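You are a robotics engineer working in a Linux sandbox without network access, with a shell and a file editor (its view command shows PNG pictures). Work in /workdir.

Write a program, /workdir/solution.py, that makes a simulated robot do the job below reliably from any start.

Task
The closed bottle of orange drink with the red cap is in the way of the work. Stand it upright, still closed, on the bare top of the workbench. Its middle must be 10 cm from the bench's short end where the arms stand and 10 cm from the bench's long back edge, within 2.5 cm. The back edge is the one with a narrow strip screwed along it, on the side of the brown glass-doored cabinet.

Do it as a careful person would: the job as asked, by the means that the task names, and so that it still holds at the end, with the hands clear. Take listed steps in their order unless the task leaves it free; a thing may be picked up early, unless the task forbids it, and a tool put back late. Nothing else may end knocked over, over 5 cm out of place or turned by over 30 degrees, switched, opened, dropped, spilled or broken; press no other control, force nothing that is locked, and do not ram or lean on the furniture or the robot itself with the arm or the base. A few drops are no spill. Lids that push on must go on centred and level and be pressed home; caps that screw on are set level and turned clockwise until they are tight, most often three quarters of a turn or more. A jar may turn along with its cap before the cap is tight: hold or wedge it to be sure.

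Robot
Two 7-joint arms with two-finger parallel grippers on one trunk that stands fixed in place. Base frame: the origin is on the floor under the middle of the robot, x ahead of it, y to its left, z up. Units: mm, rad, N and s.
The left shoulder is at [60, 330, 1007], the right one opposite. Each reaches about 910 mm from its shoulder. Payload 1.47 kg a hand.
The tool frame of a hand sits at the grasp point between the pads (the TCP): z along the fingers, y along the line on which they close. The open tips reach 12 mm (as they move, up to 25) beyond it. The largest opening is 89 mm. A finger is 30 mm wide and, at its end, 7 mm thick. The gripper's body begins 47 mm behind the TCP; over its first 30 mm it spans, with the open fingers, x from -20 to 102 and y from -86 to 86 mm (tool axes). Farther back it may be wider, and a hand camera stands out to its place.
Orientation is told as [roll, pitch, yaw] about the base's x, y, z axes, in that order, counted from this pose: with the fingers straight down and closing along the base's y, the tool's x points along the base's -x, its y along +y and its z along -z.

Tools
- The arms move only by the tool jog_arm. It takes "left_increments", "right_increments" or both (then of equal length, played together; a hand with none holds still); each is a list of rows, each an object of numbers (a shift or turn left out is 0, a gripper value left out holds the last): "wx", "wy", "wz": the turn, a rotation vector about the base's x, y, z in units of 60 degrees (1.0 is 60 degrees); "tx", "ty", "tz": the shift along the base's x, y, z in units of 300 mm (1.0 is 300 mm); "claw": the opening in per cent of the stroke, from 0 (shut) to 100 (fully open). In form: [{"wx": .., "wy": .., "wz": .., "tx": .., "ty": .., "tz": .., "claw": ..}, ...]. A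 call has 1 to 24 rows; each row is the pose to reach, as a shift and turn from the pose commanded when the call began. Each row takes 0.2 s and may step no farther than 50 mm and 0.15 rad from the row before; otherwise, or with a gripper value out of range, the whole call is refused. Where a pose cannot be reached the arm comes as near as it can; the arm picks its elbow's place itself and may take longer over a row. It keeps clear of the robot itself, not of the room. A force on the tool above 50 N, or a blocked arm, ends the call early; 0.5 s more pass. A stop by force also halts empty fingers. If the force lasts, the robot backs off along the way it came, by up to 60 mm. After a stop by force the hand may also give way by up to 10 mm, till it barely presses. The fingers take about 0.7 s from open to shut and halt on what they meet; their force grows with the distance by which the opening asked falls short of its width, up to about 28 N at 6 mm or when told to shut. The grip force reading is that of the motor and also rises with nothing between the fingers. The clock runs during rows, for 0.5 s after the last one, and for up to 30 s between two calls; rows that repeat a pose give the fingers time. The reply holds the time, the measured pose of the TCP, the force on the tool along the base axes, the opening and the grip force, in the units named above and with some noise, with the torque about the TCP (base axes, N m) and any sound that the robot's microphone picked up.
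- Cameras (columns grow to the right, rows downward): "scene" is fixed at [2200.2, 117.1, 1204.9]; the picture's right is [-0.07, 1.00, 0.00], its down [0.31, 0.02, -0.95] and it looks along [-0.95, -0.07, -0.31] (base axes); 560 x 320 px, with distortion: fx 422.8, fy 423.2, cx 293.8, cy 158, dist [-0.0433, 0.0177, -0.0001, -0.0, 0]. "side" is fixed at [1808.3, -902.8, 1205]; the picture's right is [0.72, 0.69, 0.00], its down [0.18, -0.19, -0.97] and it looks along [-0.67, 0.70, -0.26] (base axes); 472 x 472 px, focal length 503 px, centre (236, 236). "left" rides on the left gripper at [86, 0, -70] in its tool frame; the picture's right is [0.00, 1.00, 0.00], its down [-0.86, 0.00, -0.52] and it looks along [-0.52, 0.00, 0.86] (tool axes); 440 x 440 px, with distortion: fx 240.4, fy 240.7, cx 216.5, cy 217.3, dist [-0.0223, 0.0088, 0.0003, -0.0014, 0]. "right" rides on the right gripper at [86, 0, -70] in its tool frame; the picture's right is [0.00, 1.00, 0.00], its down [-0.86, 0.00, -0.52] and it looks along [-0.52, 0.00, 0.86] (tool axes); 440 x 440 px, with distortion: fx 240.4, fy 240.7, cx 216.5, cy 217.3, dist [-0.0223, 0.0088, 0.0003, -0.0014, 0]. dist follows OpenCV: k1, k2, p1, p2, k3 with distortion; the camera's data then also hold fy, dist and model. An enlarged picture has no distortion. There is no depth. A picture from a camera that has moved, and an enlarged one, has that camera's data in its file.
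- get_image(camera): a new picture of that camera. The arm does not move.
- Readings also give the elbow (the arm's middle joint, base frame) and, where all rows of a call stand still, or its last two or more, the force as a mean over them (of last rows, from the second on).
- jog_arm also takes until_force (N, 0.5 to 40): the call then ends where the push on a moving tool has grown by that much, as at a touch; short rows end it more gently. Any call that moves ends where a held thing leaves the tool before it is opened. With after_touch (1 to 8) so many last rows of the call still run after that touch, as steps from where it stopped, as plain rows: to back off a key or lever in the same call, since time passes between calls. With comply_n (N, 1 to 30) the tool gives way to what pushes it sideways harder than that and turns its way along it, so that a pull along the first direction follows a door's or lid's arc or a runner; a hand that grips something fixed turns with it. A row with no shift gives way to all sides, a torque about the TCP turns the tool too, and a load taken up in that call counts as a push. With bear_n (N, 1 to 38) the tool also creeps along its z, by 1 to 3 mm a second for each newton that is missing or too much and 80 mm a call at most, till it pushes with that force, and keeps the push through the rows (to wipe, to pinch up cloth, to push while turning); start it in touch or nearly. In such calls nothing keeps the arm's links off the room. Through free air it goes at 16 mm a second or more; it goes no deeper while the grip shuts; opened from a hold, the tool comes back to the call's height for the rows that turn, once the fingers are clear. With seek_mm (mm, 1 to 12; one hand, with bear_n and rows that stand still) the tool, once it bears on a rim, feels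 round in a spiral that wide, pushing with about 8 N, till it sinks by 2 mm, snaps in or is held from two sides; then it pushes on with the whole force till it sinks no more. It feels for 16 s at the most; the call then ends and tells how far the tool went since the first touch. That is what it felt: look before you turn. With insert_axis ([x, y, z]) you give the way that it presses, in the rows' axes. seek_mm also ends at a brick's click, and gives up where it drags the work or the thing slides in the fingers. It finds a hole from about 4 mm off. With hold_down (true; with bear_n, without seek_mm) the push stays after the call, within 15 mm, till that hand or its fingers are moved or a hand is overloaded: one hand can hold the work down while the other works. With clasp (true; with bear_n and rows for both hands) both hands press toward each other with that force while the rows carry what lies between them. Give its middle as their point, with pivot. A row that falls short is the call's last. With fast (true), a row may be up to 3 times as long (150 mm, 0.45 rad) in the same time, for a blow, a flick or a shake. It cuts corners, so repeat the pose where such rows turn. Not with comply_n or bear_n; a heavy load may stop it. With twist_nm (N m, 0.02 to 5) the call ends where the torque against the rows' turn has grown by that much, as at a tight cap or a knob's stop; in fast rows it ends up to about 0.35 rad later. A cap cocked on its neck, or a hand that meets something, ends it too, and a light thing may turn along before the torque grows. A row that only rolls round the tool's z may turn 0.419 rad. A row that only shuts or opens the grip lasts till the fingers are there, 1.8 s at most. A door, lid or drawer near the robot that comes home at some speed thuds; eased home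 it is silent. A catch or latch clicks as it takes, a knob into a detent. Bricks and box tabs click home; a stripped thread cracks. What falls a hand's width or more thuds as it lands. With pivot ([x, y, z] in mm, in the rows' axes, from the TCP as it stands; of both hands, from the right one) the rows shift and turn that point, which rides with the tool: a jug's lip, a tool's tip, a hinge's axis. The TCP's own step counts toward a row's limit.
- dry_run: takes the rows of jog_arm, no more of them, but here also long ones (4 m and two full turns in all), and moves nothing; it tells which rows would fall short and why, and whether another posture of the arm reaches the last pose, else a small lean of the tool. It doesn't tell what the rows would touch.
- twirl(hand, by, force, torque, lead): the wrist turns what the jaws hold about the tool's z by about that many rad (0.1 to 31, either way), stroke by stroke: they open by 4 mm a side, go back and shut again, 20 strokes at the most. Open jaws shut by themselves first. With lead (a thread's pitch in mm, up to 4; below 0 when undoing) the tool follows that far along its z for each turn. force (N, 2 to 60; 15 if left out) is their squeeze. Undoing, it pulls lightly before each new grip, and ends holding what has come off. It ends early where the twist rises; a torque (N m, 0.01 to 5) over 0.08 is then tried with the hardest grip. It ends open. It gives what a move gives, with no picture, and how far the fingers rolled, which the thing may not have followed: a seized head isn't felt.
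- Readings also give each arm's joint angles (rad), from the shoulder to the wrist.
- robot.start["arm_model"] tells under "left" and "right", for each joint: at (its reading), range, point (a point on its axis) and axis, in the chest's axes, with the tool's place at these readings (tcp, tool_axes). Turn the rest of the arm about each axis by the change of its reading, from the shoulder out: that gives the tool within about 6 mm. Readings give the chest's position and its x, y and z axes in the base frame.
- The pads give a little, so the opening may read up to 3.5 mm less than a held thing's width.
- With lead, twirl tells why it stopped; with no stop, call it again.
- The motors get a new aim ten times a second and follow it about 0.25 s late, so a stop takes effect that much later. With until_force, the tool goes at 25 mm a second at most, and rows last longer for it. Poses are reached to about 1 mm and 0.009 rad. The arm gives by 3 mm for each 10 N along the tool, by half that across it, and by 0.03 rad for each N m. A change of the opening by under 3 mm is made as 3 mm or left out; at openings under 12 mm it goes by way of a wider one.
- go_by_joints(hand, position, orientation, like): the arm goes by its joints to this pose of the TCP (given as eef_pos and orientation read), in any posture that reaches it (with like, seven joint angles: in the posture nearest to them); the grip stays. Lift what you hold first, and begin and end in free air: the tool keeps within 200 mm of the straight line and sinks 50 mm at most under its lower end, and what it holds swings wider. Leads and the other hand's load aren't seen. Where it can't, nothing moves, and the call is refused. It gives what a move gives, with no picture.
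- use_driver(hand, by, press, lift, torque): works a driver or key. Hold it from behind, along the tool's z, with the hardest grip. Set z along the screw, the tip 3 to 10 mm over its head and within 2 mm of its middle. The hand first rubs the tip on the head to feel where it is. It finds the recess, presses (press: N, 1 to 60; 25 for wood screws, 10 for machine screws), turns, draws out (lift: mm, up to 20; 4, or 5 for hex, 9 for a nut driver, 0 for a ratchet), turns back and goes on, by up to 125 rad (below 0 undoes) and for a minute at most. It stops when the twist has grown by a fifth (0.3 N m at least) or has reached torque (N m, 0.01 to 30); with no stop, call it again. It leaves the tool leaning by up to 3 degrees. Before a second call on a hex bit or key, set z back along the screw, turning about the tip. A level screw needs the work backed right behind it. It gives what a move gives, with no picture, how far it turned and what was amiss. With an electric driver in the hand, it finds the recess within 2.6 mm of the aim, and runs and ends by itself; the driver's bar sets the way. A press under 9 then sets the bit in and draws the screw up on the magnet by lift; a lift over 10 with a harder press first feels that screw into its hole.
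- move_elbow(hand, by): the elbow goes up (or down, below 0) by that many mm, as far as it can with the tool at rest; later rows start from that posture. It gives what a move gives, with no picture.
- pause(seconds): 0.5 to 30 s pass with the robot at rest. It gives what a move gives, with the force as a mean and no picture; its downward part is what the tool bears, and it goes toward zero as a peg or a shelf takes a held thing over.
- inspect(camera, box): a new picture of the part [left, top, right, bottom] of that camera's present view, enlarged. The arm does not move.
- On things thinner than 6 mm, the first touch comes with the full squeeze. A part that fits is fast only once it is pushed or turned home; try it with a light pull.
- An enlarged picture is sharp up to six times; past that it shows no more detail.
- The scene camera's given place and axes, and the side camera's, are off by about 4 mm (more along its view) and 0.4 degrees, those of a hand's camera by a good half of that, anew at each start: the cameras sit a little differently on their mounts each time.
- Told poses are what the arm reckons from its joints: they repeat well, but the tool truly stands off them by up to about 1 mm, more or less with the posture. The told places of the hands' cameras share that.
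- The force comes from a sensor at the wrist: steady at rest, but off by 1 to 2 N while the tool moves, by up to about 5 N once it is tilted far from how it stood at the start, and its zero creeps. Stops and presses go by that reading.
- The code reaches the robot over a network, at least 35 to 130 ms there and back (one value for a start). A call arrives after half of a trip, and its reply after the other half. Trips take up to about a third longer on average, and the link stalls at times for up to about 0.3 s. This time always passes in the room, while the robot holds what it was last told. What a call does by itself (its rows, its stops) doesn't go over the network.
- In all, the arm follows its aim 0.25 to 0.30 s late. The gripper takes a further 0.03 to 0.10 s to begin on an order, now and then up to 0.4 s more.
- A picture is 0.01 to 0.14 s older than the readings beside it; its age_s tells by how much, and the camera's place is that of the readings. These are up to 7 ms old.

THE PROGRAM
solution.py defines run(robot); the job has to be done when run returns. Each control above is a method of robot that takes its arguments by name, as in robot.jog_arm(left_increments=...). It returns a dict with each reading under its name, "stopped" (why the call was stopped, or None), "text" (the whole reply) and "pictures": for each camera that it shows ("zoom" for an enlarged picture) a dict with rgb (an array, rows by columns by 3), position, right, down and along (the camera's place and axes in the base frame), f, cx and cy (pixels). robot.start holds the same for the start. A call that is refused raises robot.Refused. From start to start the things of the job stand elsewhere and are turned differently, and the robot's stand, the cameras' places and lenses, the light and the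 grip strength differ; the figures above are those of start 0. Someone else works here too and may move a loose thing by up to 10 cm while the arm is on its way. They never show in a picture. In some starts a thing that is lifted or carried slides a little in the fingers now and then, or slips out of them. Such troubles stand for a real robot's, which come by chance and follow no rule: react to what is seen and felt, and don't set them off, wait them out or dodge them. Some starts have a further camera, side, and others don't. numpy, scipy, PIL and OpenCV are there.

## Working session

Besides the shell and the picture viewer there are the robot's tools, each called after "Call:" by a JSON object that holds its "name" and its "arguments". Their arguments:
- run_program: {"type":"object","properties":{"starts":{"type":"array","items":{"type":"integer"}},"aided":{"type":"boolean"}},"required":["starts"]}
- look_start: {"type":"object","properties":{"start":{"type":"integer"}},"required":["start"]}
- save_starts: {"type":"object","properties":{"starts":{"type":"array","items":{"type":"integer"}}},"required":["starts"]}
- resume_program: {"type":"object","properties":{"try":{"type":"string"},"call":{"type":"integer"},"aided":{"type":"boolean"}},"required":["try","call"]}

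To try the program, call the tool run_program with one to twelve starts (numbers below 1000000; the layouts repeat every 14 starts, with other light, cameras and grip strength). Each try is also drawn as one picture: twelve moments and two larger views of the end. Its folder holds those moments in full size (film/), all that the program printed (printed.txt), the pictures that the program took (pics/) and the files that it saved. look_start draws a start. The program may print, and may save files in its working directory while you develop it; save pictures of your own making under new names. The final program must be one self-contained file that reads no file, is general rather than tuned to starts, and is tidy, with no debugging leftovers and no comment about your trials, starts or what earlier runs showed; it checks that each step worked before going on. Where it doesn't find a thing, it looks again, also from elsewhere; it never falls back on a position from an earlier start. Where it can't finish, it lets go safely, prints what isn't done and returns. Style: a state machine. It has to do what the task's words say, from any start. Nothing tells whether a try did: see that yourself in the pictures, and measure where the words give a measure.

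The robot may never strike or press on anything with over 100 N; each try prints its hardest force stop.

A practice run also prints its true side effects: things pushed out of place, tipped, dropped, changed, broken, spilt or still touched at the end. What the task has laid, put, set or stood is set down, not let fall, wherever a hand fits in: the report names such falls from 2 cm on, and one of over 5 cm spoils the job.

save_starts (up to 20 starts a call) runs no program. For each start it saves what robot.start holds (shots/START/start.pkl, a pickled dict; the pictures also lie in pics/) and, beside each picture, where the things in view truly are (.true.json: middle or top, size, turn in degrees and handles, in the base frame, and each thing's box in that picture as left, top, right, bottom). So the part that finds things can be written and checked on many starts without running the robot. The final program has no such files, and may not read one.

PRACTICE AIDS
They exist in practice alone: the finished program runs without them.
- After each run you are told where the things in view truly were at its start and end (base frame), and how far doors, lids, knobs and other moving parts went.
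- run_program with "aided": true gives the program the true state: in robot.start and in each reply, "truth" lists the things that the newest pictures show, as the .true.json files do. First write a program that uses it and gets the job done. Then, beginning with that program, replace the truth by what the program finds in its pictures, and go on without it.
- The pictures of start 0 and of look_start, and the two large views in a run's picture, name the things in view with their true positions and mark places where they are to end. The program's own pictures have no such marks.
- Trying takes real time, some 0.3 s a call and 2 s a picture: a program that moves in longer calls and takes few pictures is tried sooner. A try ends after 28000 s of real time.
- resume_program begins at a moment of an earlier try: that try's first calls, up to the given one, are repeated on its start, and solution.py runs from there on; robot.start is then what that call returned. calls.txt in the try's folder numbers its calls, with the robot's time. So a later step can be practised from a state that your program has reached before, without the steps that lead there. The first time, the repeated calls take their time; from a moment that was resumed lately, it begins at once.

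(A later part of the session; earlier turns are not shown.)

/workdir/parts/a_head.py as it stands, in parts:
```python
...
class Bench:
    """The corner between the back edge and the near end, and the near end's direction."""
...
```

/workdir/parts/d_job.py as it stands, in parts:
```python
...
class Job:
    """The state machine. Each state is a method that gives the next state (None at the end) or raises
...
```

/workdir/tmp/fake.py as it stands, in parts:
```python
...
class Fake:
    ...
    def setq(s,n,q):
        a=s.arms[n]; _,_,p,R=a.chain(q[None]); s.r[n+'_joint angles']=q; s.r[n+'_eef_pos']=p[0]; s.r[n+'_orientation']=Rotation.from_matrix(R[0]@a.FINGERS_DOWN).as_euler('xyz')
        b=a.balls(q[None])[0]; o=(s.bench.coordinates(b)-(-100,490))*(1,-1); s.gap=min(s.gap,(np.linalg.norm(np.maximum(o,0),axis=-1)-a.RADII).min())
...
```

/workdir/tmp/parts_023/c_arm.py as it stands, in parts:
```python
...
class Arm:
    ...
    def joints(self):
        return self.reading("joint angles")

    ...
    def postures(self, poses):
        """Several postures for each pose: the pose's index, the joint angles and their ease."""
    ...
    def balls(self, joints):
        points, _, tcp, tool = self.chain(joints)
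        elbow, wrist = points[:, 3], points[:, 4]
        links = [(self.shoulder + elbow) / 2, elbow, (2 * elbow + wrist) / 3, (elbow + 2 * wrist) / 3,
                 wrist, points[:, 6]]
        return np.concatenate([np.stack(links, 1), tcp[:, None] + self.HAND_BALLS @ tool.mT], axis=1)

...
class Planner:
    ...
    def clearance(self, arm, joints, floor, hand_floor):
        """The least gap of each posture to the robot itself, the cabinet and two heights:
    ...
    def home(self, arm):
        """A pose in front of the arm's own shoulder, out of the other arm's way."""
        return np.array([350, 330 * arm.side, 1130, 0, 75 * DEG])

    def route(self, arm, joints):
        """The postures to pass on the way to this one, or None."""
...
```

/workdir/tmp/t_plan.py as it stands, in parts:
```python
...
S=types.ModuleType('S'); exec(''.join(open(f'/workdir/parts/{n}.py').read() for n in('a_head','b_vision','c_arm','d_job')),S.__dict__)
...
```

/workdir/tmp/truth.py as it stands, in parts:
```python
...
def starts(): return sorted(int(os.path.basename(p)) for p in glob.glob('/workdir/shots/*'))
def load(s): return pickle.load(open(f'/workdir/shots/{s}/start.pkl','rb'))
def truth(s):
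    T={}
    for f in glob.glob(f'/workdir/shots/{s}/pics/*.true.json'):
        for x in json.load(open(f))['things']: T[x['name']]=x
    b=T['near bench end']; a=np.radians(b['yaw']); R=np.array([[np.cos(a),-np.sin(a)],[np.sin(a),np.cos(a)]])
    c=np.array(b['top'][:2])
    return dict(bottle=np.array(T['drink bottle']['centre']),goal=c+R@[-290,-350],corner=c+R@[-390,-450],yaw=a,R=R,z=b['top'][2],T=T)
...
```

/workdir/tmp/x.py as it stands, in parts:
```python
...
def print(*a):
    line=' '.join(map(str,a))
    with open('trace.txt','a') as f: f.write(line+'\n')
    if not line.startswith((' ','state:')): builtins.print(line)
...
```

```bash
cd /workdir && cat tmp/truth.py | head -40; cat > tmp/t_park.py <<'E'
from t_plan import *
st=load(8); t=truth(8); f=Fake(S,st,S.Bench(t['corner'],t['yaw'])); j=S.Job(f)
L,R=j.arms
print(R.pose,R.joints,L.pose,L.joints)
f.setq('right',np.array([-1.7,0.7,2.,2.,-0.6,1.5,-2.6])); f.setq('left',np.array([0.1,-0.7,0.3,2.5,-0.4,0.6,0.8]))
for a in j.arms: a.readings=f.r
print(R.pose, R.lowest,R.highest)
P=j.planner
print(R.balls(R.joints[None])[0], P.clearance(R,R.joints[None],S.FREE_HEIGHT,S.FREE_HEIGHT))
idx,first,ease=R.postures(P.home(R)[None])
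for q,e in zip(first,ease):
    print(q,e,P.clearance(R,q[None],S.FREE_HEIGHT,S.FREE_HEIGHT),P.clearance(R,np.linspace(R.joints,q,15),S.FREE_HEIGHT,S.FREE_HEIGHT).round(),P.route(R,q))
E
cd tmp; python t_park.py; cd ..; grep -h "" runs/023_start1002/printed.txt | head -3; ls runs | grep -E "start(8|22|106|204|302|316|1002)$"
```

```text
import pickle,json,glob,os,numpy as np
def starts(): return sorted(int(os.path.basename(p)) for p in glob.glob('/workdir/shots/*'))
def load(s): return pickle.load(open(f'/workdir/shots/{s}/start.pkl','rb'))
def truth(s):
    T={}
    for f in glob.glob(f'/workdir/shots/{s}/pics/*.true.json'):
        for x in json.load(open(f))['things']: T[x['name']]=x
    b=T['near bench end']; a=np.radians(b['yaw']); R=np.array([[np.cos(a),-np.sin(a)],[np.sin(a),np.cos(a)]])
    c=np.array(b['top'][:2])
    return dict(bottle=np.array(T['drink bottle']['centre']),goal=c+R@[-290,-350],corner=c+R@[-390,-450],yaw=a,R=R,z=b['top'][2],T=T)
import cv2
def pic(path):
    p=json.load(open(path.replace('.png','.json')))
    p={k:(np.array(v,float) if isinstance(v,list) else v) for k,v in p.items()}
    p['rgb']=cv2.imread(path)[...,::-1].copy(); return p
[ 517.3 -356.1  968.7    3.1    1.6] [-1.5  0.7  1.8  2.  -0.7  1.3 -2.7] [459.3  55.9 995.3   3.1   1.6] [ 0.4  0.   0.2  1.9 -0.   1.2 -2.5]
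[ 479.5 -352.9 1035.3    3.1    1.6] [-3.1 -2.  -3.1 -0.1 -3.1 -1.7 -3.1] [3.1 2.1 3.1 3.2 3.1 3.1 3.1]
[[  72.9 -418.4 1126.2]
 [  85.5 -506.8 1245.2]
 [ 195.5 -468.7 1257.6]
 [ 305.4 -430.6 1269.9]
 [ 415.4 -392.5 1282.3]
 [ 481.9 -356.3 1185. ]
 [ 481.4 -355.7 1155.2]
 [ 484.4 -302.2 1086.4]
 [ 476.2 -405.9 1084.1]
 [ 483.3 -305.1 1036.3]
 [ 475.7 -400.7 1034.2]
 [ 386.1 -347.2 1116.9]
 [ 522.8 -358.3 1124.5]] [72.2]
[ 0.7 -0.9 -0.4  2.3 -0.4  1.5  0.4] 2.228855576906045 [91.1] [ 72.  17. -26. -52. -60. -48. -19.  15.  50.  82. 107. 121. 114. 103.  91.] None
[ 0.7 -0.9 -0.3  2.3 -0.4  1.5  0.4] 2.2161372076544317 [93.5] [ 72.  18. -25. -52. -61. -51. -25.  11.  43.  74.  99. 122. 115. 105.  93.] None
[-0.4 -0.9  0.2  2.3  0.2  1.4 -0.2] 2.1792440907744677 [100.] [ 72.  29.  -9. -37. -54. -61. -55. -40. -16.  14.  44.  68.  97. 109. 100.] None
[ 0.5 -0.9 -0.2  2.3 -0.3  1.4  0.3] 2.188788555438197 [98.4] [ 72.  20. -23. -51. -63. -59. -39.  -7.  30.  56.  80. 104. 117. 109.  98.] None
[ 0.  -0.8 -0.   2.3 -0.   1.4  0. ] 2.1631391385404255 [102.8] [ 72.  25. -15. -45. -61. -64. -54. -33.  -3.  31.  53.  78. 106. 112. 103.] None
[-0.5 -0.9  0.2  2.3  0.3  1.4 -0.3] 2.1886122136396624 [98.4] [ 72.  30.  -7. -35. -52. -59. -55. -40. -18.  11.  43.  68.  96. 108.  98.] None
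[ 0.4 -0.9 -0.2  2.3 -0.2  1.4  0.2] 2.1793905014098787 [100.] [ 72.  21. -22. -50. -64. -61. -43. -14.  23.  49.  73.  97. 118. 110. 100.] None
[-0.7 -0.9  0.3  2.3  0.4  1.5 -0.4] 2.215893462446799 [83.2] [ 72.  32.  -4. -31. -48. -55. -52. -40. -19.   7.  38.  67.  95.  87.  83.] None
[-0.7 -0.9  0.4  2.3  0.4  1.5 -0.4] 2.2285800865305845 [68.3] [ 72.  32.  -3. -29. -46. -53. -51. -39. -19.   7.  37.  68.  94.  76.  68.] None
state: survey
state: find_corner
state: find_bottle
008_start8
009_start8
013_start8
018_start106
019_start204
020_start302
021_start316
023_start1002
027_start8
028_start8
```

```bash
cd /workdir && for r in 027 028; do for d in runs/${r}_start*; do echo "== $d: $(grep -v '^ ' $d/trace.txt | sed 's/state: //' | tr '\n' ';' | cut -c1-900)"; done; done
```

```text
== runs/027_start1: survey;find_corner;find_bottle;plan;approach;grasp;carry;the bottle has slid in the fingers;injected topple at leg 2;trouble: the bottle has left its place in the fingers;recover;find_bottle;plan;approach;grasp;carry;the bottle has slid in the fingers;set_down;release;verify;trouble: the bottle is not in view;recover;find_bottle;plan;approach;trouble: the bottle is not in view;recover;find_bottle;plan;approach;trouble: the bottle is not in view;recover;find_bottle;plan;approach;trouble: the bottle is not in view;recover;find_bottle;plan;approach;trouble: the bottle is not in view;recover;find_bottle;plan;approach;trouble: the bottle is not in view;recover;find_bottle;plan;approach;trouble: the bottle is not in view;give_up;not done: the bottle has not been stood in its place (the bottle is not in view);
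== runs/027_start10: survey;find_corner;find_bottle;plan;approach;grasp;carry;injected topple at leg 3;trouble: the bottle has left its place in the fingers;recover;find_bottle;plan;trouble: no arm can take the bottle toward its place;recover;find_bottle;plan;trouble: no arm can take the bottle toward its place;recover;find_bottle;plan;trouble: no arm can take the bottle toward its place;recover;find_bottle;plan;trouble: no arm can take the bottle toward its place;recover;find_bottle;plan;trouble: no arm can take the bottle toward its place;recover;find_bottle;plan;trouble: no arm can take the bottle toward its place;recover;find_bottle;plan;trouble: no arm can take the bottle toward its place;give_up;not done: the bottle has not been stood in its place (no arm can take the bottle toward its place);
== runs/027_start11: survey;find_corner;find_bottle;plan;approach;grasp;carry;injected topple at leg 4;trouble: the bottle has left its place in the fingers;recover;find_bottle;plan;trouble: no arm can take the bottle toward its place;recover;find_bottle;plan;trouble: no arm can take the bottle toward its place;recover;find_bottle;plan;trouble: no arm can take the bottle toward its place;recover;find_bottle;plan;trouble: no arm can take the bottle toward its place;recover;find_bottle;plan;trouble: no arm can take the bottle toward its place;recover;find_bottle;plan;trouble: no arm can take the bottle toward its place;recover;find_bottle;plan;trouble: no arm can take the bottle toward its place;give_up;not done: the bottle has not been stood in its place (no arm can take the bottle toward its place);
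== runs/027_start12: survey;find_corner;find_bottle;plan;approach;grasp;carry;injected topple at leg 3;trouble: the bottle has left its place in the fingers;recover;find_bottle;plan;approach;grasp;carry;set_down;release;verify;plan;approach;grasp;carry;the bottle has slid in the fingers;set_down;release;verify;plan;approach;grasp;carry;set_down;release;verify;plan;approach;grasp;carry;set_down;release;verify;plan;approach;grasp;carry;set_down;release;verify;plan;approach;grasp;carry;set_down;release;verify;plan;approach;grasp;carry;set_down;release;verify;plan;give_up;not done: the bottle has not been stood in its place (the bottle has left its place in the fingers);
== runs/027_start13: survey;find_corner;find_bottle;plan;approach;grasp;carry;injected topple at leg 3;trouble: the bottle has left its place in the fingers;recover;find_bottle;plan;approach;grasp;carry;the bottle has slid in the fingers;set_down;release;verify;plan;approach;grasp;carry;set_down;release;verify;done: the bottle stands 101 mm from the back edge and 106 mm from the near end;
== runs/027_start14: survey;find_corner;find_bottle;plan;approach;grasp;carry;injected topple at leg 3;trouble: the bottle has left its place in the fingers;recover;find_bottle;plan;trouble: no arm can take the bottle toward its place;recover;find_bottle;plan;trouble: no arm can take the bottle toward its place;recover;find_bottle;plan;trouble: no arm can take the bottle toward its place;recover;find_bottle;plan;trouble: no arm can take the bottle toward its place;recover;find_bottle;plan;trouble: no arm can take the bottle toward its place;recover;find_bottle;plan;trouble: no arm can take the bottle toward its place;recover;find_bottle;plan;trouble: no arm can take the bottle toward its place;give_up;not done: the bottle has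 not been stood in its place (no arm can take the bottle toward its place);
== runs/027_start3: survey;find_corner;find_bottle;plan;approach;grasp;carry;the bottle has slid in the fingers;injected topple at leg 3;trouble: the bottle has left its place in the fingers;recover;find_bottle;plan;approach;grasp;carry;the bottle has slid in the fingers;set_down;release;verify;plan;approach;trouble: the bottle is not in view;recover;find_bottle;plan;approach;grasp;carry;set_down;release;verify;done: the bottle stands 100 mm from the back edge and 102 mm from the near end;
== runs/027_start4: survey;find_corner;find_bottle;plan;approach;grasp;carry;injected topple at leg 2;trouble: the bottle has left its place in the fingers;recover;find_bottle;plan;trouble: no arm can take the bottle toward its place;recover;find_bottle;plan;trouble: no arm can take the bottle toward its place;recover;find_bottle;plan;trouble: no arm can take the bottle toward its place;recover;find_bottle;plan;trouble: no arm can take the bottle toward its place;recover;find_bottle;plan;trouble: no arm can take the bottle toward its place;recover;find_bottle;plan;trouble: no arm can take the bottle toward its place;recover;find_bottle;plan;trouble: no arm can take the bottle toward its place;give_up;not done: the bottle has not been stood in its place (no arm can take the bottle toward its place);
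== runs/027_start5: survey;find_corner;find_bottle;plan;approach;grasp;carry;injected topple at leg 4;trouble: the bottle has left its place in the fingers;recover;find_bottle;plan;approach;grasp;carry;set_down;release;verify;plan;approach;grasp;carry;set_down;release;verify;done: the bottle stands 102 mm from the back edge and 97 mm from the near end;
== runs/027_start6: survey;find_corner;find_bottle;plan;approach;grasp;carry;injected topple at leg 2;trouble: the bottle has left its place in the fingers;recover;find_bottle;plan;approach;grasp;carry;set_down;release;verify;plan;approach;grasp;carry;set_down;the bottle has slid in the fingers;release;verify;done: the bottle stands 104 mm from the back edge and 104 mm from the near end;
== runs/027_start8: survey;find_corner;find_bottle;plan;approach;grasp;carry;injected topple at leg 3;trouble: the bottle has left its place in the fingers;recover;find_bottle;plan;approach;grasp;carry;set_down;release;verify;plan;approach;grasp;carry;set_down;release;verify;done: the bottle stands 102 mm from the back edge and 103 mm from the near end;
== runs/027_start9: survey;find_corner;find_bottle;plan;approach;grasp;carry;injected topple at leg 2;trouble: the bottle has left its place in the fingers;recover;find_bottle;plan;trouble: no arm can take the bottle toward its place;recover;find_bottle;plan;trouble: no arm can take the bottle toward its place;recover;find_bottle;plan;trouble: no arm can take the bottle toward its place;recover;find_bottle;plan;trouble: no arm can take the bottle toward its place;recover;find_bottle;plan;trouble: no arm can take the bottle toward its place;recover;find_bottle;plan;trouble: no arm can take the bottle toward its place;recover;find_bottle;plan;trouble: no arm can take the bottle toward its place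;give_up;not done: the bottle has not been stood in its place (no arm can take the bottle toward its place);
== runs/028_start1: survey;find_corner;find_bottle;plan;approach;grasp;carry;the bottle has slid in the fingers;injected topple at leg 4;trouble: the bottle has left its place in the fingers;recover;find_bottle;plan;approach;grasp;carry;the bottle has slid in the fingers;set_down;release;verify;done: the bottle stands 107 mm from the back edge and 106 mm from the near end;
== runs/028_start10: survey;find_corner;find_bottle;plan;approach;grasp;carry;injected topple at leg 2;trouble: the bottle has left its place in the fingers;recover;find_bottle;plan;trouble: no arm can take the bottle toward its place;recover;find_bottle;plan;trouble: no arm can take the bottle toward its place;recover;find_bottle;plan;trouble: no arm can take the bottle toward its place;recover;find_bottle;plan;trouble: no arm can take the bottle toward its place;recover;find_bottle;plan;trouble: no arm can take the bottle toward its place;recover;find_bottle;plan;trouble: no arm can take the bottle toward its place;recover;find_bottle;plan;trouble: no arm can take the bottle toward its place;give_up;not done: the bottle has not been stood in its place (no arm can take the bottle toward its place);
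== runs/028_start11: survey;find_corner;find_bottle;plan;approach;grasp;carry;injected topple at leg 4;trouble: the bottle has left its place in the fingers;recover;find_bottle;plan;approach;trouble: the left hand did not get to its place: stopped in row 3 (left hand): the force on the tool passed its limit at 50 N (the readings are from after the stop); the commanded pose is now the measured one;recover;find_bottle;plan;approach;trouble: the left hand did not get to its place: it fell short;recover;find_bottle;plan;trouble: no arm can take the bottle toward its place;recover;find_bottle;plan;approach;trouble: the left hand did not get to its place: stopped in row 3 (left hand): the force on the tool passed its limit at 50 N (the readings are from after the stop); the commanded pose is now the measured one;recover;find_bottle;plan;trouble: no arm can take the bottle toward its place;recover;find_bottle;plan;
== runs/028_start12: survey;find_corner;find_bottle;plan;approach;grasp;carry;injected topple at leg 2;trouble: the bottle has left its place in the fingers;recover;find_bottle;plan;approach;trouble: the right hand did not get to its place: it fell short;recover;find_bottle;plan;approach;grasp;trouble: the bottle is not between the fingers;recover;find_bottle;plan;approach;grasp;trouble: the bottle is not between the fingers;recover;find_bottle;plan;approach;grasp;trouble: the bottle is not between the fingers;recover;find_bottle;plan;approach;grasp;trouble: the bottle is not between the fingers;recover;find_bottle;plan;approach;grasp;trouble: the bottle is not between the fingers;recover;find_bottle;plan;approach;grasp;trouble: the bottle is not between the fingers;give_up;not done: the bottle has not been stood in its place (the bottle is not between the fingers);
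== runs/028_start14: survey;find_corner;find_bottle;plan;approach;grasp;carry;the bottle has slid in the fingers;the bottle has slid in the fingers;the bottle has slid in the fingers;the hold has become poor: the bottle is set down here;set_down;release;verify;plan;approach;grasp;carry;trouble: the right hand did not get to its place: it fell short;recover;find_bottle;plan;approach;grasp;carry;the bottle has slid in the fingers;set_down;release;verify;done: the bottle stands 99 mm from the back edge and 100 mm from the near end;
== runs/028_start2: survey;find_corner;find_bottle;plan;approach;grasp;carry;injected topple at leg 4;trouble: the bottle has left its place in the fingers;recover;find_bottle;plan;approach;grasp;carry;set_down;release;verify;done: the bottle stands 95 mm from the back edge and 100 mm from the near end;
== runs/028_start3: survey;find_corner;find_bottle;plan;approach;grasp;carry;injected topple at leg 2;trouble: the bottle has left its place in the fingers;recover;find_bottle;plan;approach;trouble: the right hand did not get to its place: it fell short;recover;find_bottle;plan;approach;trouble: the right hand did not get to its place: it fell short;recover;find_bottle;plan;approach;grasp;carry;the bottle has slid in the fingers;the bottle has slid in the fingers;the bottle has slid in the fingers;the bottle has slid in the fingers;set_down;release;verify;plan;approach;grasp;carry;the bottle has slid in the fingers;set_down;release;verify;done: the bottle stands 93 mm from the back edge and 96 mm from the near end;
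== runs/028_start4: survey;find_corner;find_bottle;plan;approach;grasp;carry;injected topple at leg 2;trouble: the bottle has left its place in the fingers;recover;find_bottle;plan;trouble: no arm can take the bottle toward its place;recover;find_bottle;plan;approach;trouble: the left hand did not get to its place: it fell short;recover;find_bottle;plan;approach;trouble: the left hand did not get to its place: it fell short;recover;find_bottle;plan;approach;trouble: the left hand did not get to its place: it fell short;recover;find_bottle;plan;approach;trouble: the left hand did not get to its place: it fell short;recover;find_bottle;plan;approach;trouble: the left hand did not get to its place: it fell short;recover;find_bottle;plan;approach;trouble: the left hand did not get to its place: it fell short;give_up;not done: the bottle has not been stood in its place (the left hand did not get to its place: it
== runs/028_start5: survey;find_corner;find_bottle;plan;approach;grasp;carry;injected topple at leg 3;trouble: the bottle has left its place in the fingers;recover;find_bottle;plan;approach;grasp;carry;set_down;release;verify;done: the bottle stands 101 mm from the back edge and 100 mm from the near end;
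== runs/028_start6: survey;find_corner;find_bottle;plan;approach;grasp;carry;injected topple at leg 4;trouble: the bottle has left its place in the fingers;recover;find_bottle;plan;trouble: no arm can take the bottle toward its place;recover;find_bottle;plan;approach;grasp;carry;the bottle has slid in the fingers;trouble: the bottle is slipping out of the fingers;recover;find_bottle;plan;approach;grasp;carry;set_down;release;verify;done: the bottle stands 103 mm from the back edge and 104 mm from the near end;
== runs/028_start8: survey;find_corner;trouble: the right arm has no free way home;recover;survey;find_corner;trouble: the right arm has no free way home;recover;survey;find_corner;trouble: the right arm has no free way home;recover;survey;give_up;not done: the bottle has not been stood in its place (the bench's corner was not found);
== runs/028_start9: survey;find_corner;find_bottle;plan;approach;grasp;carry;injected topple at leg 2;trouble: the bottle has left its place in the fingers;recover;find_bottle;plan;trouble: no arm can take the bottle toward its place;recover;find_bottle;plan;trouble: no arm can take the bottle toward its place;recover;find_bottle;plan;trouble: no arm can take the bottle toward its place;recover;find_bottle;plan;trouble: no arm can take the bottle toward its place;recover;find_bottle;plan;trouble: no arm can take the bottle toward its place;recover;find_bottle;plan;trouble: no arm can take the bottle toward its place;recover;find_bottle;plan;trouble: no arm can take the bottle toward its place;give_up;not done: the bottle has not been stood in its place (no arm can take the bottle toward its place);
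```

```bash
cd /workdir && python - <<'E'
import sys; sys.path.insert(0,'tmp')
from truth import *
np.set_printoptions(precision=2,suppress=True,linewidth=200)
for s in sorted(starts(),key=lambda s:(s%14,s)):
    st=load(s); print(s%14,s,np.array(st['left_eef_pos']),np.array(st['left_joint angles']),np.array(st['right_eef_pos']),np.array(st['right_joint angles']))
E
```

```text
0 0 [ 417.7  199.7 1064.4] [ 1.25 -0.47 -0.72  2.09 -0.31  1.43 -2.5 ] [ 405.5 -222.9 1026.7] [ 1.13 -0.53 -0.67  2.25 -0.33  1.34 -2.54]
0 14 [ 444.3  128.7 1025. ] [ 0.82 -0.15 -0.31  2.03 -0.05  1.26 -2.62] [ 413.3 -208.8 1043.1] [ 1.14 -0.47 -0.65  2.17 -0.29  1.37 -2.54]
1 1 [447.4 118.9 979.7] [ 0.59 -0.1  -0.09  2.12 -0.01  1.13 -2.63] [ 418.1 -332.7 1072.6] [ 1.16 -0.71 -0.81  2.11 -0.5   1.56 -2.66]
1 15 [457.4  69.  996.7] [ 0.43  0.    0.15  1.95  0.    1.19 -2.56] [ 449.4 -321.5 1031.9] [ 1.42 -0.79 -1.02  2.12 -0.65  1.52 -2.54]
2 2 [ 456.9   75.  1042.6] [ 0.44 -0.02  0.13  1.85  0.    1.32 -2.57] [ 410.5 -341.  1027.8] [ 1.22 -0.85 -0.89  2.24 -0.62  1.53 -2.57]
2 16 [459.5  56.4 978.1] [ 0.44  0.04  0.17  1.96 -0.01  1.14 -2.53] [ 437.9 -285.9  997.2] [ 1.47 -0.81 -1.03  2.23 -0.68  1.44 -2.43]
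3 3 [573.3 121.8 964.4] [-0.07  0.32  0.53  1.68 -0.18  1.18 -2.64] [ 425.5 -400.8 1022.7] [-1.06 -0.5   0.71  2.23  0.33  1.32  2.65]
3 17 [ 381.7   86.3 1065.2] [ 0.78 -0.26 -0.12  2.02 -0.03  1.37 -2.47] [ 457.4 -339.7 1017.1] [ 1.41 -0.8  -1.07  2.13 -0.68  1.5  -2.57]
4 4 [ 450.6  296.3 1011.2] [ 1.3  -0.6  -0.98  2.18 -0.51  1.35 -2.62] [ 438.4 -146.6 1065.8] [ 1.12 -0.24 -0.59  1.97 -0.14  1.38 -2.57]
4 18 [ 426.8  179.4 1065.2] [ 0.94 -0.32 -0.46  2.05 -0.14  1.38 -2.62] [ 443.6 -132.1 1009.8] [ 0.93 -0.17 -0.43  2.08 -0.07  1.21 -2.6 ]
5 5 [ 440.   142.6 1006.5] [ 0.82 -0.18 -0.34  2.11 -0.07  1.2  -2.63] [ 427.4 -319.9 1012.2] [ 1.27 -0.76 -0.94  2.24 -0.59  1.44 -2.57]
5 19 [458.   67.3 991. ] [ 0.44  0.01  0.14  1.96 -0.    1.17 -2.56] [ 450.2 -287.6  993.6] [ 1.37 -0.64 -1.03  2.22 -0.55  1.33 -2.56]
6 6 [ 372.4  524.6 1067.6] [-0.9  -0.39  0.28  2.12  0.11  1.4   2.48] [ 390.6   26.9 1051.8] [ 0.76  0.02  0.07  1.77 -0.    1.35 -2.32]
6 20 [ 429.1  502.2 1069.8] [-1.04 -0.29  0.52  2.    0.14  1.39  2.57] [ 454.5   87.2 1003. ] [ 0.75  0.34  0.07  1.5  -0.03  1.31 -2.31]
6 34 [ 406.3  500.5 1073. ] [-0.72 -0.32  0.22  2.06  0.07  1.4   2.62] [ 462.9    8.8 1072.6] [ 0.53  0.17  0.19  1.53 -0.03  1.44 -2.42]
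6 48 [ 376.6  483.8 1071.1] [-1.23 -0.55  0.59  2.15  0.29  1.47  2.4 ] [ 462.6   14.2 1032.3] [ 0.52  0.18  0.21  1.64 -0.04  1.33 -2.41]
6 62 [ 397.3  502.8 1050. ] [-1.24 -0.44  0.63  2.14  0.26  1.37  2.43] [ 389.4   42.4 1050.1] [ 0.78  0.06  0.07  1.73 -0.01  1.35 -2.29]
7 7 [452.9  91.8 985. ] [ 0.43 -0.04  0.11  2.04  0.01  1.15 -2.6 ] [ 398.5 -296.1 1063.2] [ 1.39 -0.89 -0.83  2.17 -0.61  1.65 -2.41]
7 21 [ 383.   82. 1058.] [ 0.79 -0.24 -0.12  2.04 -0.03  1.35 -2.46] [ 387.6 -253.6 1073. ] [ 1.2  -0.68 -0.68  2.17 -0.41  1.54 -2.49]
8 8 [459.3  55.9 995.3] [ 0.44  0.03  0.17  1.92 -0.01  1.19 -2.54] [ 517.3 -356.1  968.7] [-1.54  0.65  1.75  2.04 -0.67  1.31 -2.68]
8 22 [ 456.3   75.2 1028. ] [ 0.44 -0.02  0.13  1.89  0.    1.28 -2.57] [ 430.4 -315.1 1066.1] [ 1.17 -0.64 -0.83  2.1  -0.46  1.51 -2.67]
9 9 [445.8 287.2 986.1] [ 1.35 -0.63 -1.02  2.25 -0.55  1.3  -2.56] [ 431.9 -165.1 1037.5] [ 1.15 -0.32 -0.64  2.09 -0.19  1.31 -2.56]
9 23 [ 453.2  281.7 1015.1] [ 1.54 -0.78 -1.06  2.14 -0.66  1.47 -2.44] [ 444.7 -130.1  998.7] [ 0.83 -0.15 -0.33  2.1  -0.05  1.18 -2.62]
10 10 [ 452.7   93.7 1053.1] [ 0.45 -0.07  0.09  1.87  0.01  1.34 -2.61] [ 404.  -225.5 1054.1] [ 1.13 -0.54 -0.65  2.18 -0.32  1.42 -2.54]
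10 24 [ 446.   123.2 1016.2] [ 0.77 -0.14 -0.26  2.04 -0.04  1.23 -2.62] [ 467.4 -210.1 1016.6] [ 1.67 -0.56 -1.14  2.06 -0.51  1.36 -2.43]
11 11 [448.6 289.  995.6] [ 1.49 -0.79 -1.07  2.2  -0.68  1.42 -2.45] [ 395.9 -547.7 1043.1] [-1.16 -0.31  0.5   2.1   0.15  1.32  2.43]
11 25 [ 374.1  272.6 1070.9] [ 1.1  -0.73 -0.63  2.22 -0.4   1.55 -2.53] [ 395.7 -548.4 1061.4] [-1.15 -0.31  0.49  2.04  0.15  1.37  2.43]
11 39 [ 410.5  324.2 1057.7] [ 1.16 -0.73 -0.81  2.17 -0.5   1.54 -2.62] [ 492.5 -611.6 1033.3] [-0.11  0.14 -0.51  1.7   0.07  1.32  2.51]
11 53 [ 431.1  256.3 1046.9] [ 1.24 -0.55 -0.82  2.14 -0.4   1.42 -2.58] [ 493.1 -611.3  975.2] [-0.21  0.16 -0.39  1.83  0.07  1.16  2.52]
11 67 [ 374.8  270.9 1072.9] [ 1.22 -0.78 -0.69  2.2  -0.46  1.59 -2.46] [ 395.5 -548.4 1051.9] [-1.15 -0.31  0.5   2.07  0.15  1.35  2.43]
12 12 [491.4 236.  981.5] [ 0.72 -0.12 -0.49  2.11 -0.06  1.13 -2.88] [ 468.7 -185.4  981. ] [ 1.76 -0.5  -1.24  2.11 -0.49  1.25 -2.4 ]
12 26 [ 424.4  184.3 1073.4] [ 1.45 -0.49 -0.84  2.02 -0.36  1.47 -2.43] [ 425.8 -180.6 1073. ] [ 1.14 -0.36 -0.62  2.02 -0.21  1.42 -2.56]
13 13 [446.8 286.7 987. ] [ 1.35 -0.63 -1.02  2.24 -0.54  1.3  -2.56] [ 371.2 -125.8 1070.3] [ 0.98 -0.39 -0.33  2.1  -0.12  1.41 -2.44]
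13 27 [ 422.8  188.2 1073. ] [ 1.45 -0.5  -0.83  2.03 -0.37  1.48 -2.43] [ 427.8 -176.5 1053. ] [ 1.15 -0.35 -0.64  2.07 -0.21  1.36 -2.56]
```

Call:
{"name": "save_starts", "arguments": {"starts": [400,401,402,403,404,405,406,407,408,409,410,411,412,413,414,415,416,417,418,419]}}

```text
shots/400: start.pkl, pics/000_scene.true.json, pics/000_right.true.json, pics/000_left.true.json, pics/000_side.true.json
shots/401: start.pkl, pics/000_scene.true.json, pics/000_right.true.json, pics/000_left.true.json, pics/000_side.true.json
shots/402: start.pkl, pics/000_scene.true.json, pics/000_right.true.json, pics/000_left.true.json, pics/000_side.true.json
shots/403: start.pkl, pics/000_scene.true.json, pics/000_right.true.json, pics/000_left.true.json, pics/000_side.true.json
shots/404: start.pkl, pics/000_scene.true.json, pics/000_right.true.json, pics/000_left.true.json, pics/000_side.true.json
shots/405: start.pkl, pics/000_scene.true.json, pics/000_right.true.json, pics/000_left.true.json, pics/000_side.true.json
shots/406: start.pkl, pics/000_scene.true.json, pics/000_right.true.json, pics/000_left.true.json, pics/000_side.true.json
shots/407: start.pkl, pics/000_scene.true.json, pics/000_right.true.json, pics/000_left.true.json, pics/000_side.true.json
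shots/408: start.pkl, pics/000_scene.true.json, pics/000_right.true.json, pics/000_left.true.json, pics/000_side.true.json
shots/409: start.pkl, pics/000_scene.true.json, pics/000_right.true.json, pics/000_left.true.json, pics/000_side.true.json
shots/410: start.pkl, pics/000_scene.true.json, pics/000_right.true.json, pics/000_left.true.json, pics/000_side.true.json
shots/411: start.pkl, pics/000_scene.true.json, pics/000_right.true.json, pics/000_left.true.json, pics/000_side.true.json
shots/412: start.pkl, pics/000_scene.true.json, pics/000_right.true.json, pics/000_left.true.json, pics/000_side.true.json
shots/413: start.pkl, pics/000_scene.true.json, pics/000_right.true.json, pics/000_left.true.json, pics/000_side.true.json
shots/414: start.pkl, pics/000_scene.true.json, pics/000_right.true.json, pics/000_left.true.json, pics/000_side.true.json
shots/415: start.pkl, pics/000_scene.true.json, pics/000_right.true.json, pics/000_left.true.json, pics/000_side.true.json
shots/416: start.pkl, pics/000_scene.true.json, pics/000_right.true.json, pics/000_left.true.json, pics/000_side.true.json
shots/417: start.pkl, pics/000_scene.true.json, pics/000_right.true.json, pics/000_left.true.json, pics/000_side.true.json
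shots/418: start.pkl, pics/000_scene.true.json, pics/000_right.true.json, pics/000_left.true.json, pics/000_side.true.json
shots/419: start.pkl, pics/000_scene.true.json, pics/000_right.true.json, pics/000_left.true.json, pics/000_side.true.json
```

Call:
{"name": "save_starts", "arguments": {"starts": [420,421,422,423,424,425,426,427,428,429,430,431,432,433,434,435,436,437,438,439]}}

```text
shots/420: start.pkl, pics/000_scene.true.json, pics/000_right.true.json, pics/000_left.true.json, pics/000_side.true.json
shots/421: start.pkl, pics/000_scene.true.json, pics/000_right.true.json, pics/000_left.true.json, pics/000_side.true.json
shots/422: start.pkl, pics/000_scene.true.json, pics/000_right.true.json, pics/000_left.true.json, pics/000_side.true.json
shots/423: start.pkl, pics/000_scene.true.json, pics/000_right.true.json, pics/000_left.true.json, pics/000_side.true.json
shots/424: start.pkl, pics/000_scene.true.json, pics/000_right.true.json, pics/000_left.true.json, pics/000_side.true.json
shots/425: start.pkl, pics/000_scene.true.json, pics/000_right.true.json, pics/000_left.true.json, pics/000_side.true.json
shots/426: start.pkl, pics/000_scene.true.json, pics/000_right.true.json, pics/000_left.true.json, pics/000_side.true.json
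shots/427: start.pkl, pics/000_scene.true.json, pics/000_right.true.json, pics/000_left.true.json, pics/000_side.true.json
shots/428: start.pkl, pics/000_scene.true.json, pics/000_right.true.json, pics/000_left.true.json, pics/000_side.true.json
shots/429: start.pkl, pics/000_scene.true.json, pics/000_right.true.json, pics/000_left.true.json, pics/000_side.true.json
shots/430: start.pkl, pics/000_scene.true.json, pics/000_right.true.json, pics/000_left.true.json, pics/000_side.true.json
shots/431: start.pkl, pics/000_scene.true.json, pics/000_right.true.json, pics/000_left.true.json, pics/000_side.true.json
shots/432: start.pkl, pics/000_scene.true.json, pics/000_right.true.json, pics/000_left.true.json, pics/000_side.true.json
shots/433: start.pkl, pics/000_scene.true.json, pics/000_right.true.json, pics/000_left.true.json, pics/000_side.true.json
shots/434: start.pkl, pics/000_scene.true.json, pics/000_right.true.json, pics/000_left.true.json, pics/000_side.true.json
shots/435: start.pkl, pics/000_scene.true.json, pics/000_right.true.json, pics/000_left.true.json, pics/000_side.true.json
shots/436: start.pkl, pics/000_scene.true.json, pics/000_right.true.json, pics/000_left.true.json, pics/000_side.true.json
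shots/437: start.pkl, pics/000_scene.true.json, pics/000_right.true.json, pics/000_left.true.json, pics/000_side.true.json
shots/438: start.pkl, pics/000_scene.true.json, pics/000_right.true.json, pics/000_left.true.json, pics/000_side.true.json
shots/439: start.pkl, pics/000_scene.true.json, pics/000_right.true.json, pics/000_left.true.json, pics/000_side.true.json
```

Call:
{"name": "save_starts", "arguments": {"starts": [440,441,442,443,444,445,446,447,448,449,450,451,452,453,454,455,456,457,458,459]}}

```text
shots/440: start.pkl, pics/000_scene.true.json, pics/000_right.true.json, pics/000_left.true.json, pics/000_side.true.json
shots/441: start.pkl, pics/000_scene.true.json, pics/000_right.true.json, pics/000_left.true.json, pics/000_side.true.json
shots/442: start.pkl, pics/000_scene.true.json, pics/000_right.true.json, pics/000_left.true.json, pics/000_side.true.json
shots/443: start.pkl, pics/000_scene.true.json, pics/000_right.true.json, pics/000_left.true.json, pics/000_side.true.json
shots/444: start.pkl, pics/000_scene.true.json, pics/000_right.true.json, pics/000_left.true.json, pics/000_side.true.json
shots/445: start.pkl, pics/000_scene.true.json, pics/000_right.true.json, pics/000_left.true.json, pics/000_side.true.json
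shots/446: start.pkl, pics/000_scene.true.json, pics/000_right.true.json, pics/000_left.true.json, pics/000_side.true.json
shots/447: start.pkl, pics/000_scene.true.json, pics/000_right.true.json, pics/000_left.true.json, pics/000_side.true.json
shots/448: start.pkl, pics/000_scene.true.json, pics/000_right.true.json, pics/000_left.true.json, pics/000_side.true.json
shots/449: start.pkl, pics/000_scene.true.json, pics/000_right.true.json, pics/000_left.true.json, pics/000_side.true.json
shots/450: start.pkl, pics/000_scene.true.json, pics/000_right.true.json, pics/000_left.true.json, pics/000_side.true.json
shots/451: start.pkl, pics/000_scene.true.json, pics/000_right.true.json, pics/000_left.true.json, pics/000_side.true.json
shots/452: start.pkl, pics/000_scene.true.json, pics/000_right.true.json, pics/000_left.true.json, pics/000_side.true.json
shots/453: start.pkl, pics/000_scene.true.json, pics/000_right.true.json, pics/000_left.true.json, pics/000_side.true.json
shots/454: start.pkl, pics/000_scene.true.json, pics/000_right.true.json, pics/000_left.true.json, pics/000_side.true.json
shots/455: start.pkl, pics/000_scene.true.json, pics/000_right.true.json, pics/000_left.true.json, pics/000_side.true.json
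shots/456: start.pkl, pics/000_scene.true.json, pics/000_right.true.json, pics/000_left.true.json, pics/000_side.true.json
shots/457: start.pkl, pics/000_scene.true.json, pics/000_right.true.json, pics/000_left.true.json, pics/000_side.true.json
shots/458: start.pkl, pics/000_scene.true.json, pics/000_right.true.json, pics/000_left.true.json, pics/000_side.true.json
shots/459: start.pkl, pics/000_scene.true.json, pics/000_right.true.json, pics/000_left.true.json, pics/000_side.true.json
```

Call:
{"name": "save_starts", "arguments": {"starts": [460,461,462,463,464,465,466,467,468,469,470,471,472,473,474,475,476,477,478,479]}}

```text
shots/460: start.pkl, pics/000_scene.true.json, pics/000_right.true.json, pics/000_left.true.json, pics/000_side.true.json
shots/461: start.pkl, pics/000_scene.true.json, pics/000_right.true.json, pics/000_left.true.json, pics/000_side.true.json
shots/462: start.pkl, pics/000_scene.true.json, pics/000_right.true.json, pics/000_left.true.json, pics/000_side.true.json
shots/463: start.pkl, pics/000_scene.true.json, pics/000_right.true.json, pics/000_left.true.json, pics/000_side.true.json
shots/464: start.pkl, pics/000_scene.true.json, pics/000_right.true.json, pics/000_left.true.json, pics/000_side.true.json
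shots/465: start.pkl, pics/000_scene.true.json, pics/000_right.true.json, pics/000_left.true.json, pics/000_side.true.json
shots/466: start.pkl, pics/000_scene.true.json, pics/000_right.true.json, pics/000_left.true.json, pics/000_side.true.json
shots/467: start.pkl, pics/000_scene.true.json, pics/000_right.true.json, pics/000_left.true.json, pics/000_side.true.json
shots/468: start.pkl, pics/000_scene.true.json, pics/000_right.true.json, pics/000_left.true.json, pics/000_side.true.json
shots/469: start.pkl, pics/000_scene.true.json, pics/000_right.true.json, pics/000_left.true.json
shots/470: start.pkl, pics/000_scene.true.json, pics/000_right.true.json, pics/000_left.true.json, pics/000_side.true.json
shots/471: start.pkl, pics/000_scene.true.json, pics/000_right.true.json, pics/000_left.true.json, pics/000_side.true.json
shots/472: start.pkl, pics/000_scene.true.json, pics/000_right.true.json, pics/000_left.true.json, pics/000_side.true.json
shots/473: start.pkl, pics/000_scene.true.json, pics/000_right.true.json, pics/000_left.true.json, pics/000_side.true.json
shots/474: start.pkl, pics/000_scene.true.json, pics/000_right.true.json, pics/000_left.true.json, pics/000_side.true.json
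shots/475: start.pkl, pics/000_scene.true.json, pics/000_right.true.json, pics/000_left.true.json, pics/000_side.true.json
shots/476: start.pkl, pics/000_scene.true.json, pics/000_right.true.json, pics/000_left.true.json, pics/000_side.true.json
shots/477: start.pkl, pics/000_scene.true.json, pics/000_right.true.json, pics/000_left.true.json, pics/000_side.true.json
shots/478: start.pkl, pics/000_scene.true.json, pics/000_right.true.json, pics/000_left.true.json, pics/000_side.true.json
shots/479: start.pkl, pics/000_scene.true.json, pics/000_right.true.json, pics/000_left.true.json, pics/000_side.true.json
```

```bash
cd /workdir && grep -v "^      " runs/028_start14/trace.txt | cut -c1-170 | sed -n '20,110p'
```

```text
     42.4 jog_a r [879. -78. 846.] [32. 10.] open 88.9 F [-0.4  0.1 -0.7] q [ 0.5  1.2 -0.5  1.   2.7  0.6 -2.3] 
state: grasp
     43.9 jog_a r [879. -79. 847.] [32. 10.] open 48.0 F [-0.7 -0.5  1.5] q [ 0.5  1.2 -0.5  1.   2.7  0.6 -2.3] 
state: carry
     45.5 jog_a r [879. -78. 863.] [32. 10.] open 49.9 F [ 0.3  1.  -3.3] q [ 0.5  1.2 -0.5  1.   2.7  0.6 -2.3] 
the bottle has slid in the fingers
     47.1 jog_a r [880. -78. 878.] [32. 14.] open 46.9 F [ 0.6  0.5 -4.5] q [ 0.6  1.2 -0.5  1.   2.5  0.5 -2.1] 
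the bottle has slid in the fingers
     48.3 jog_a r [884. -76. 883.] [32. 21.] open 46.9 F [ 0.   0.3 -4.7] q [ 0.6  1.2 -0.6  0.9  2.2  0.4 -1.8] 
     50.4 jog_a r [785. -48. 884.] [53. 21.] open 46.9 F [ 0.3  0.6 -3.9] q [ 0.6  0.9 -0.5  1.4  2.1  0.9 -2.1] 
the bottle has slid in the fingers
     51.5 jog_a r [787. -47. 886.] [53. 26.] open 46.9 F [-0.3  0.3 -4.6] q [ 0.6  0.9 -0.6  1.4  2.   0.8 -2. ] 
the hold has become poor: the bottle is set down here
state: set_down
     52.6 pause r [787. -47. 886.] [53. 26.] open 46.9 F [-0.3  0.4 -4.3] q [ 0.6  0.9 -0.6  1.4  2.   0.8 -2. ] 
     54.5 jog_a r [787. -46. 872.] [53. 26.] open 46.9 F [-0.2  0.1 -3.3] q [ 0.6  0.9 -0.5  1.4  2.   0.8 -2. ] stopped in row 6 (right hand): the force on the tool chan
     55.6 pause r [788. -47. 872.] [53. 26.] open 46.9 F [-0.2  0.4 -3.6] q [ 0.6  0.9 -0.5  1.4  2.   0.8 -2. ] 
     56.6 jog_a r [787. -47. 872.] [53. 25.] open 46.9 F [-0.5  0.4 -0.9] q [ 0.6  0.9 -0.5  1.4  2.   0.8 -2. ] 
     57.6 pause r [787. -47. 872.] [53. 26.] open 46.9 F [0.1 0.7 1.2] q [ 0.6  0.9 -0.5  1.4  2.   0.8 -2. ] 
state: release
     60.4 jog_a r [788. -47. 872.] [53. 25.] open 88.4 F [-0.1  0.1 -0.6] q [ 0.6  0.9 -0.5  1.4  2.   0.8 -2. ] 
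     62.0 jog_a r [ 735. -115.  912.] [53. 25.] open 88.4 F [-0.4  0.9 -0.3] q [ 0.6  0.6 -0.6  1.7  1.9  0.9 -2.1] 
state: verify
     63.7 jog_a r [ 723. -113. 1026.] [53. 26.] open 88.4 F [-0.1  0.1 -0.6] q [ 0.7  0.4 -0.7  1.7  1.7  0.9 -1.9] 
state: plan
     66.1 go_by r [ 727. -173. 1028.] [66. 10.] open 88.4 F [-0.8  0.1 -0.3] q [ 0.2  0.5 -0.3  1.7  1.7  1.3 -2.1] 
state: approach
     68.4 jog_a r [ 730. -174.  865.] [66. 10.] open 88.4 F [-0.1  0.2 -1.1] q [ 0.1  0.8 -0.2  1.6  1.8  1.3 -2.4] 
     69.6 jog_a r [ 747. -134.  864.] [67. 10.] open 88.4 F [-0.2  0.1 -1.1] q [ 0.2  0.9 -0.2  1.5  1.9  1.3 -2.4] 
     70.7 jog_a r [764. -95. 855.] [66. 10.] open 88.4 F [ 0.2  0.4 -0.3] q [ 0.2  0.9 -0.2  1.4  1.9  1.2 -2.3] 
     72.1 jog_a r [787. -45. 846.] [66. 10.] open 88.4 F [-0.3 -0.1 -0.4] q [ 0.3  1.1 -0.2  1.3  1.9  1.1 -2.3] 
state: grasp
     74.0 jog_a r [786. -45. 847.] [66. 10.] open 48.4 F [-0.9 -0.5  1.7] q [ 0.3  1.1 -0.2  1.3  1.9  1.1 -2.3] 
state: carry
     75.7 jog_a r [787. -40. 844.] [66. 37.] open 48.4 F [1.  5.2 7. ] q [ 0.5  1.  -0.4  1.2  1.5  0.9 -1.8] 
trouble: the right hand did not get to its place: it fell short
state: recover
     77.3 jog_a r [768. -36. 857.] [66. 11.] open 48.4 F [-0.4  0.3 -4.9] q [ 0.3  1.  -0.2  1.4  1.9  1.1 -2.3] 
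     78.4 pause r [768. -36. 857.] [66. 12.] open 48.4 F [-0.2  0.2 -4.7] q [ 0.3  1.  -0.2  1.4  1.9  1.1 -2.3] 
     79.9 jog_a r [768. -36. 848.] [66. 11.] open 48.4 F [-0.3  0.1 -2.8] q [ 0.3  1.  -0.2  1.4  1.9  1.1 -2.3] stopped in row 5 (right hand): the force on the tool chan
     81.0 pause r [768. -36. 848.] [66. 11.] open 48.4 F [-0.1  0.1 -3.5] q [ 0.3  1.  -0.2  1.4  1.9  1.1 -2.3] 
     82.0 jog_a r [768. -36. 848.] [66. 11.] open 48.4 F [-2.   0.7 -0.3] q [ 0.3  1.  -0.2  1.4  1.9  1.1 -2.3] 
     83.1 pause r [768. -36. 848.] [66. 11.] open 48.4 F [-2.   1.5  1.8] q [ 0.3  1.  -0.2  1.4  2.   1.1 -2.3] 
     84.9 jog_a r [778. -15. 845.] [66. 24.] open 48.4 F [-3.6  2.2  5.5] q [ 0.4  1.  -0.2  1.2  1.8  0.9 -2.1] 
     87.2 jog_a r [778. -16. 845.] [66. 24.] open 88.9 F [ 0.   0.4 -0.7] q [ 0.4  1.  -0.2  1.2  1.8  0.9 -2.1] 
     88.8 jog_a r [742. -95. 878.] [66. 24.] open 88.9 F [ 0.1  0.1 -1. ] q [ 0.3  0.8 -0.3  1.5  1.7  1.  -2.2] 
     90.6 jog_a r [ 728.  -94. 1027.] [66. 24.] open 88.9 F [-0.1  0.1 -0.5] q [ 0.4  0.5 -0.3  1.6  1.5  1.  -1.9] 
state: find_bottle
state: plan
     92.9 go_by r [ 724. -144. 1028.] [69. 10.] open 88.9 F [-0.4 -0.2 -1. ] q [ 0.2  0.5 -0.3  1.6  1.7  1.3 -2.1] 
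state: approach
     95.2 jog_a r [ 727. -144.  865.] [69. 10.] open 88.9 F [-0.2  0.1 -0.8] q [ 0.1  0.8 -0.2  1.6  1.8  1.3 -2.4] 
     96.3 jog_a r [ 741. -104.  863.] [69. 10.] open 88.9 F [-0.8  0.4 -0.8] q [ 0.2  0.9 -0.2  1.5  1.9  1.2 -2.4] 
     97.5 jog_a r [759. -63. 856.] [69. 10.] open 88.9 F [-0.1 -0.3 -0.3] q [ 0.2  1.  -0.2  1.4  1.9  1.2 -2.3] 
     98.8 jog_a r [776. -12. 845.] [69. 10.] open 88.9 F [-0.6  0.  -1. ] q [ 0.3  1.1 -0.2  1.2  1.9  1.1 -2.3] 
state: grasp
    100.8 jog_a r [776. -12. 847.] [68. 10.] open 48.4 F [ 0.3 -1.2  2. ] q [ 0.3  1.1 -0.2  1.2  1.9  1.1 -2.3] 
state: carry
    102.5 jog_a r [777. -11. 864.] [68. 10.] open 48.4 F [-0.1  0.3 -4.7] q [ 0.3  1.  -0.2  1.3  1.9  1.1 -2.3] 
    105.1 jog_a r [679.   2. 861.] [86. 10.] open 48.0 F [ 0.1  0.1 -4.5] q [ 0.3  0.9 -0.2  1.5  1.7  1.4 -2.3] 
    107.0 jog_a r [582.  15. 864.] [103.  10.] open 47.5 F [-0.3  0.  -3.7] q [ 0.3  0.8 -0.2  1.6  1.5  1.5 -2.4] 
the bottle has slid in the fingers
    108.0 jog_a r [583.  15. 865.] [104.  11.] open 47.5 F [-0.4  0.1 -4.4] q [ 0.3  0.8 -0.2  1.6  1.5  1.5 -2.4] 
    109.7 jog_a r [486.  29. 866.] [121.  11.] open 48.0 F [-0.1  0.  -4.2] q [ 0.4  0.8 -0.2  1.7  1.3  1.7 -2.5] 
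    111.5 jog_a r [389.  41. 866.] [138.  11.] open 46.9 F [ 0.   0.  -3.9] q [ 0.5  0.7 -0.1  1.7  1.1  1.8 -2.6] 
state: set_down
    112.8 pause r [389.  41. 866.] [138.  11.] open 47.3 F [-0.2  0.  -4.2] q [ 0.5  0.7 -0.1  1.7  1.1  1.8 -2.6] 
    115.6 jog_a r [389.  42. 832.] [138.  11.] open 47.3 F [-0.6  0.2 -3.9] q [ 0.5  0.8 -0.1  1.7  1.1  1.7 -2.6] stopped in row 11 (right hand): the force on the tool c
    116.7 pause r [389.  42. 832.] [138.  11.] open 47.3 F [-0.1 -0.2 -2.5] q [ 0.5  0.8 -0.1  1.7  1.1  1.7 -2.6] 
    117.7 jog_a r [389.  42. 832.] [138.  11.] open 47.3 F [-0.5 -0.7  1.7] q [ 0.5  0.8 -0.1  1.7  1.1  1.7 -2.6] 
    118.7 pause r [389.  42. 832.] [138.  11.] open 47.3 F [-0.3 -0.8  2.4] q [ 0.5  0.8 -0.1  1.7  1.1  1.7 -2.6] 
state: release
    120.7 jog_a r [389.  42. 832.] [138.  11.] open 88.9 F [-0.4  0.1 -0.3] q [ 0.5  0.8 -0.1  1.7  1.1  1.7 -2.6] 
    122.3 jog_a r [458. -20. 849.] [138.  11.] open 88.9 F [-0.4  0.1 -0.5] q [ 0.3  0.9 -0.1  1.5  1.1  1.9 -2.5] 
state: verify
    124.3 jog_a r [ 455.  -21. 1027.] [138.  11.] open 88.9 F [-0.1 -0.1 -0.6] q [ 0.3  0.6 -0.1  1.5  1.1  2.  -2.3] 
done: the bottle stands 99 mm from the back edge and 100 mm from the near end
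```

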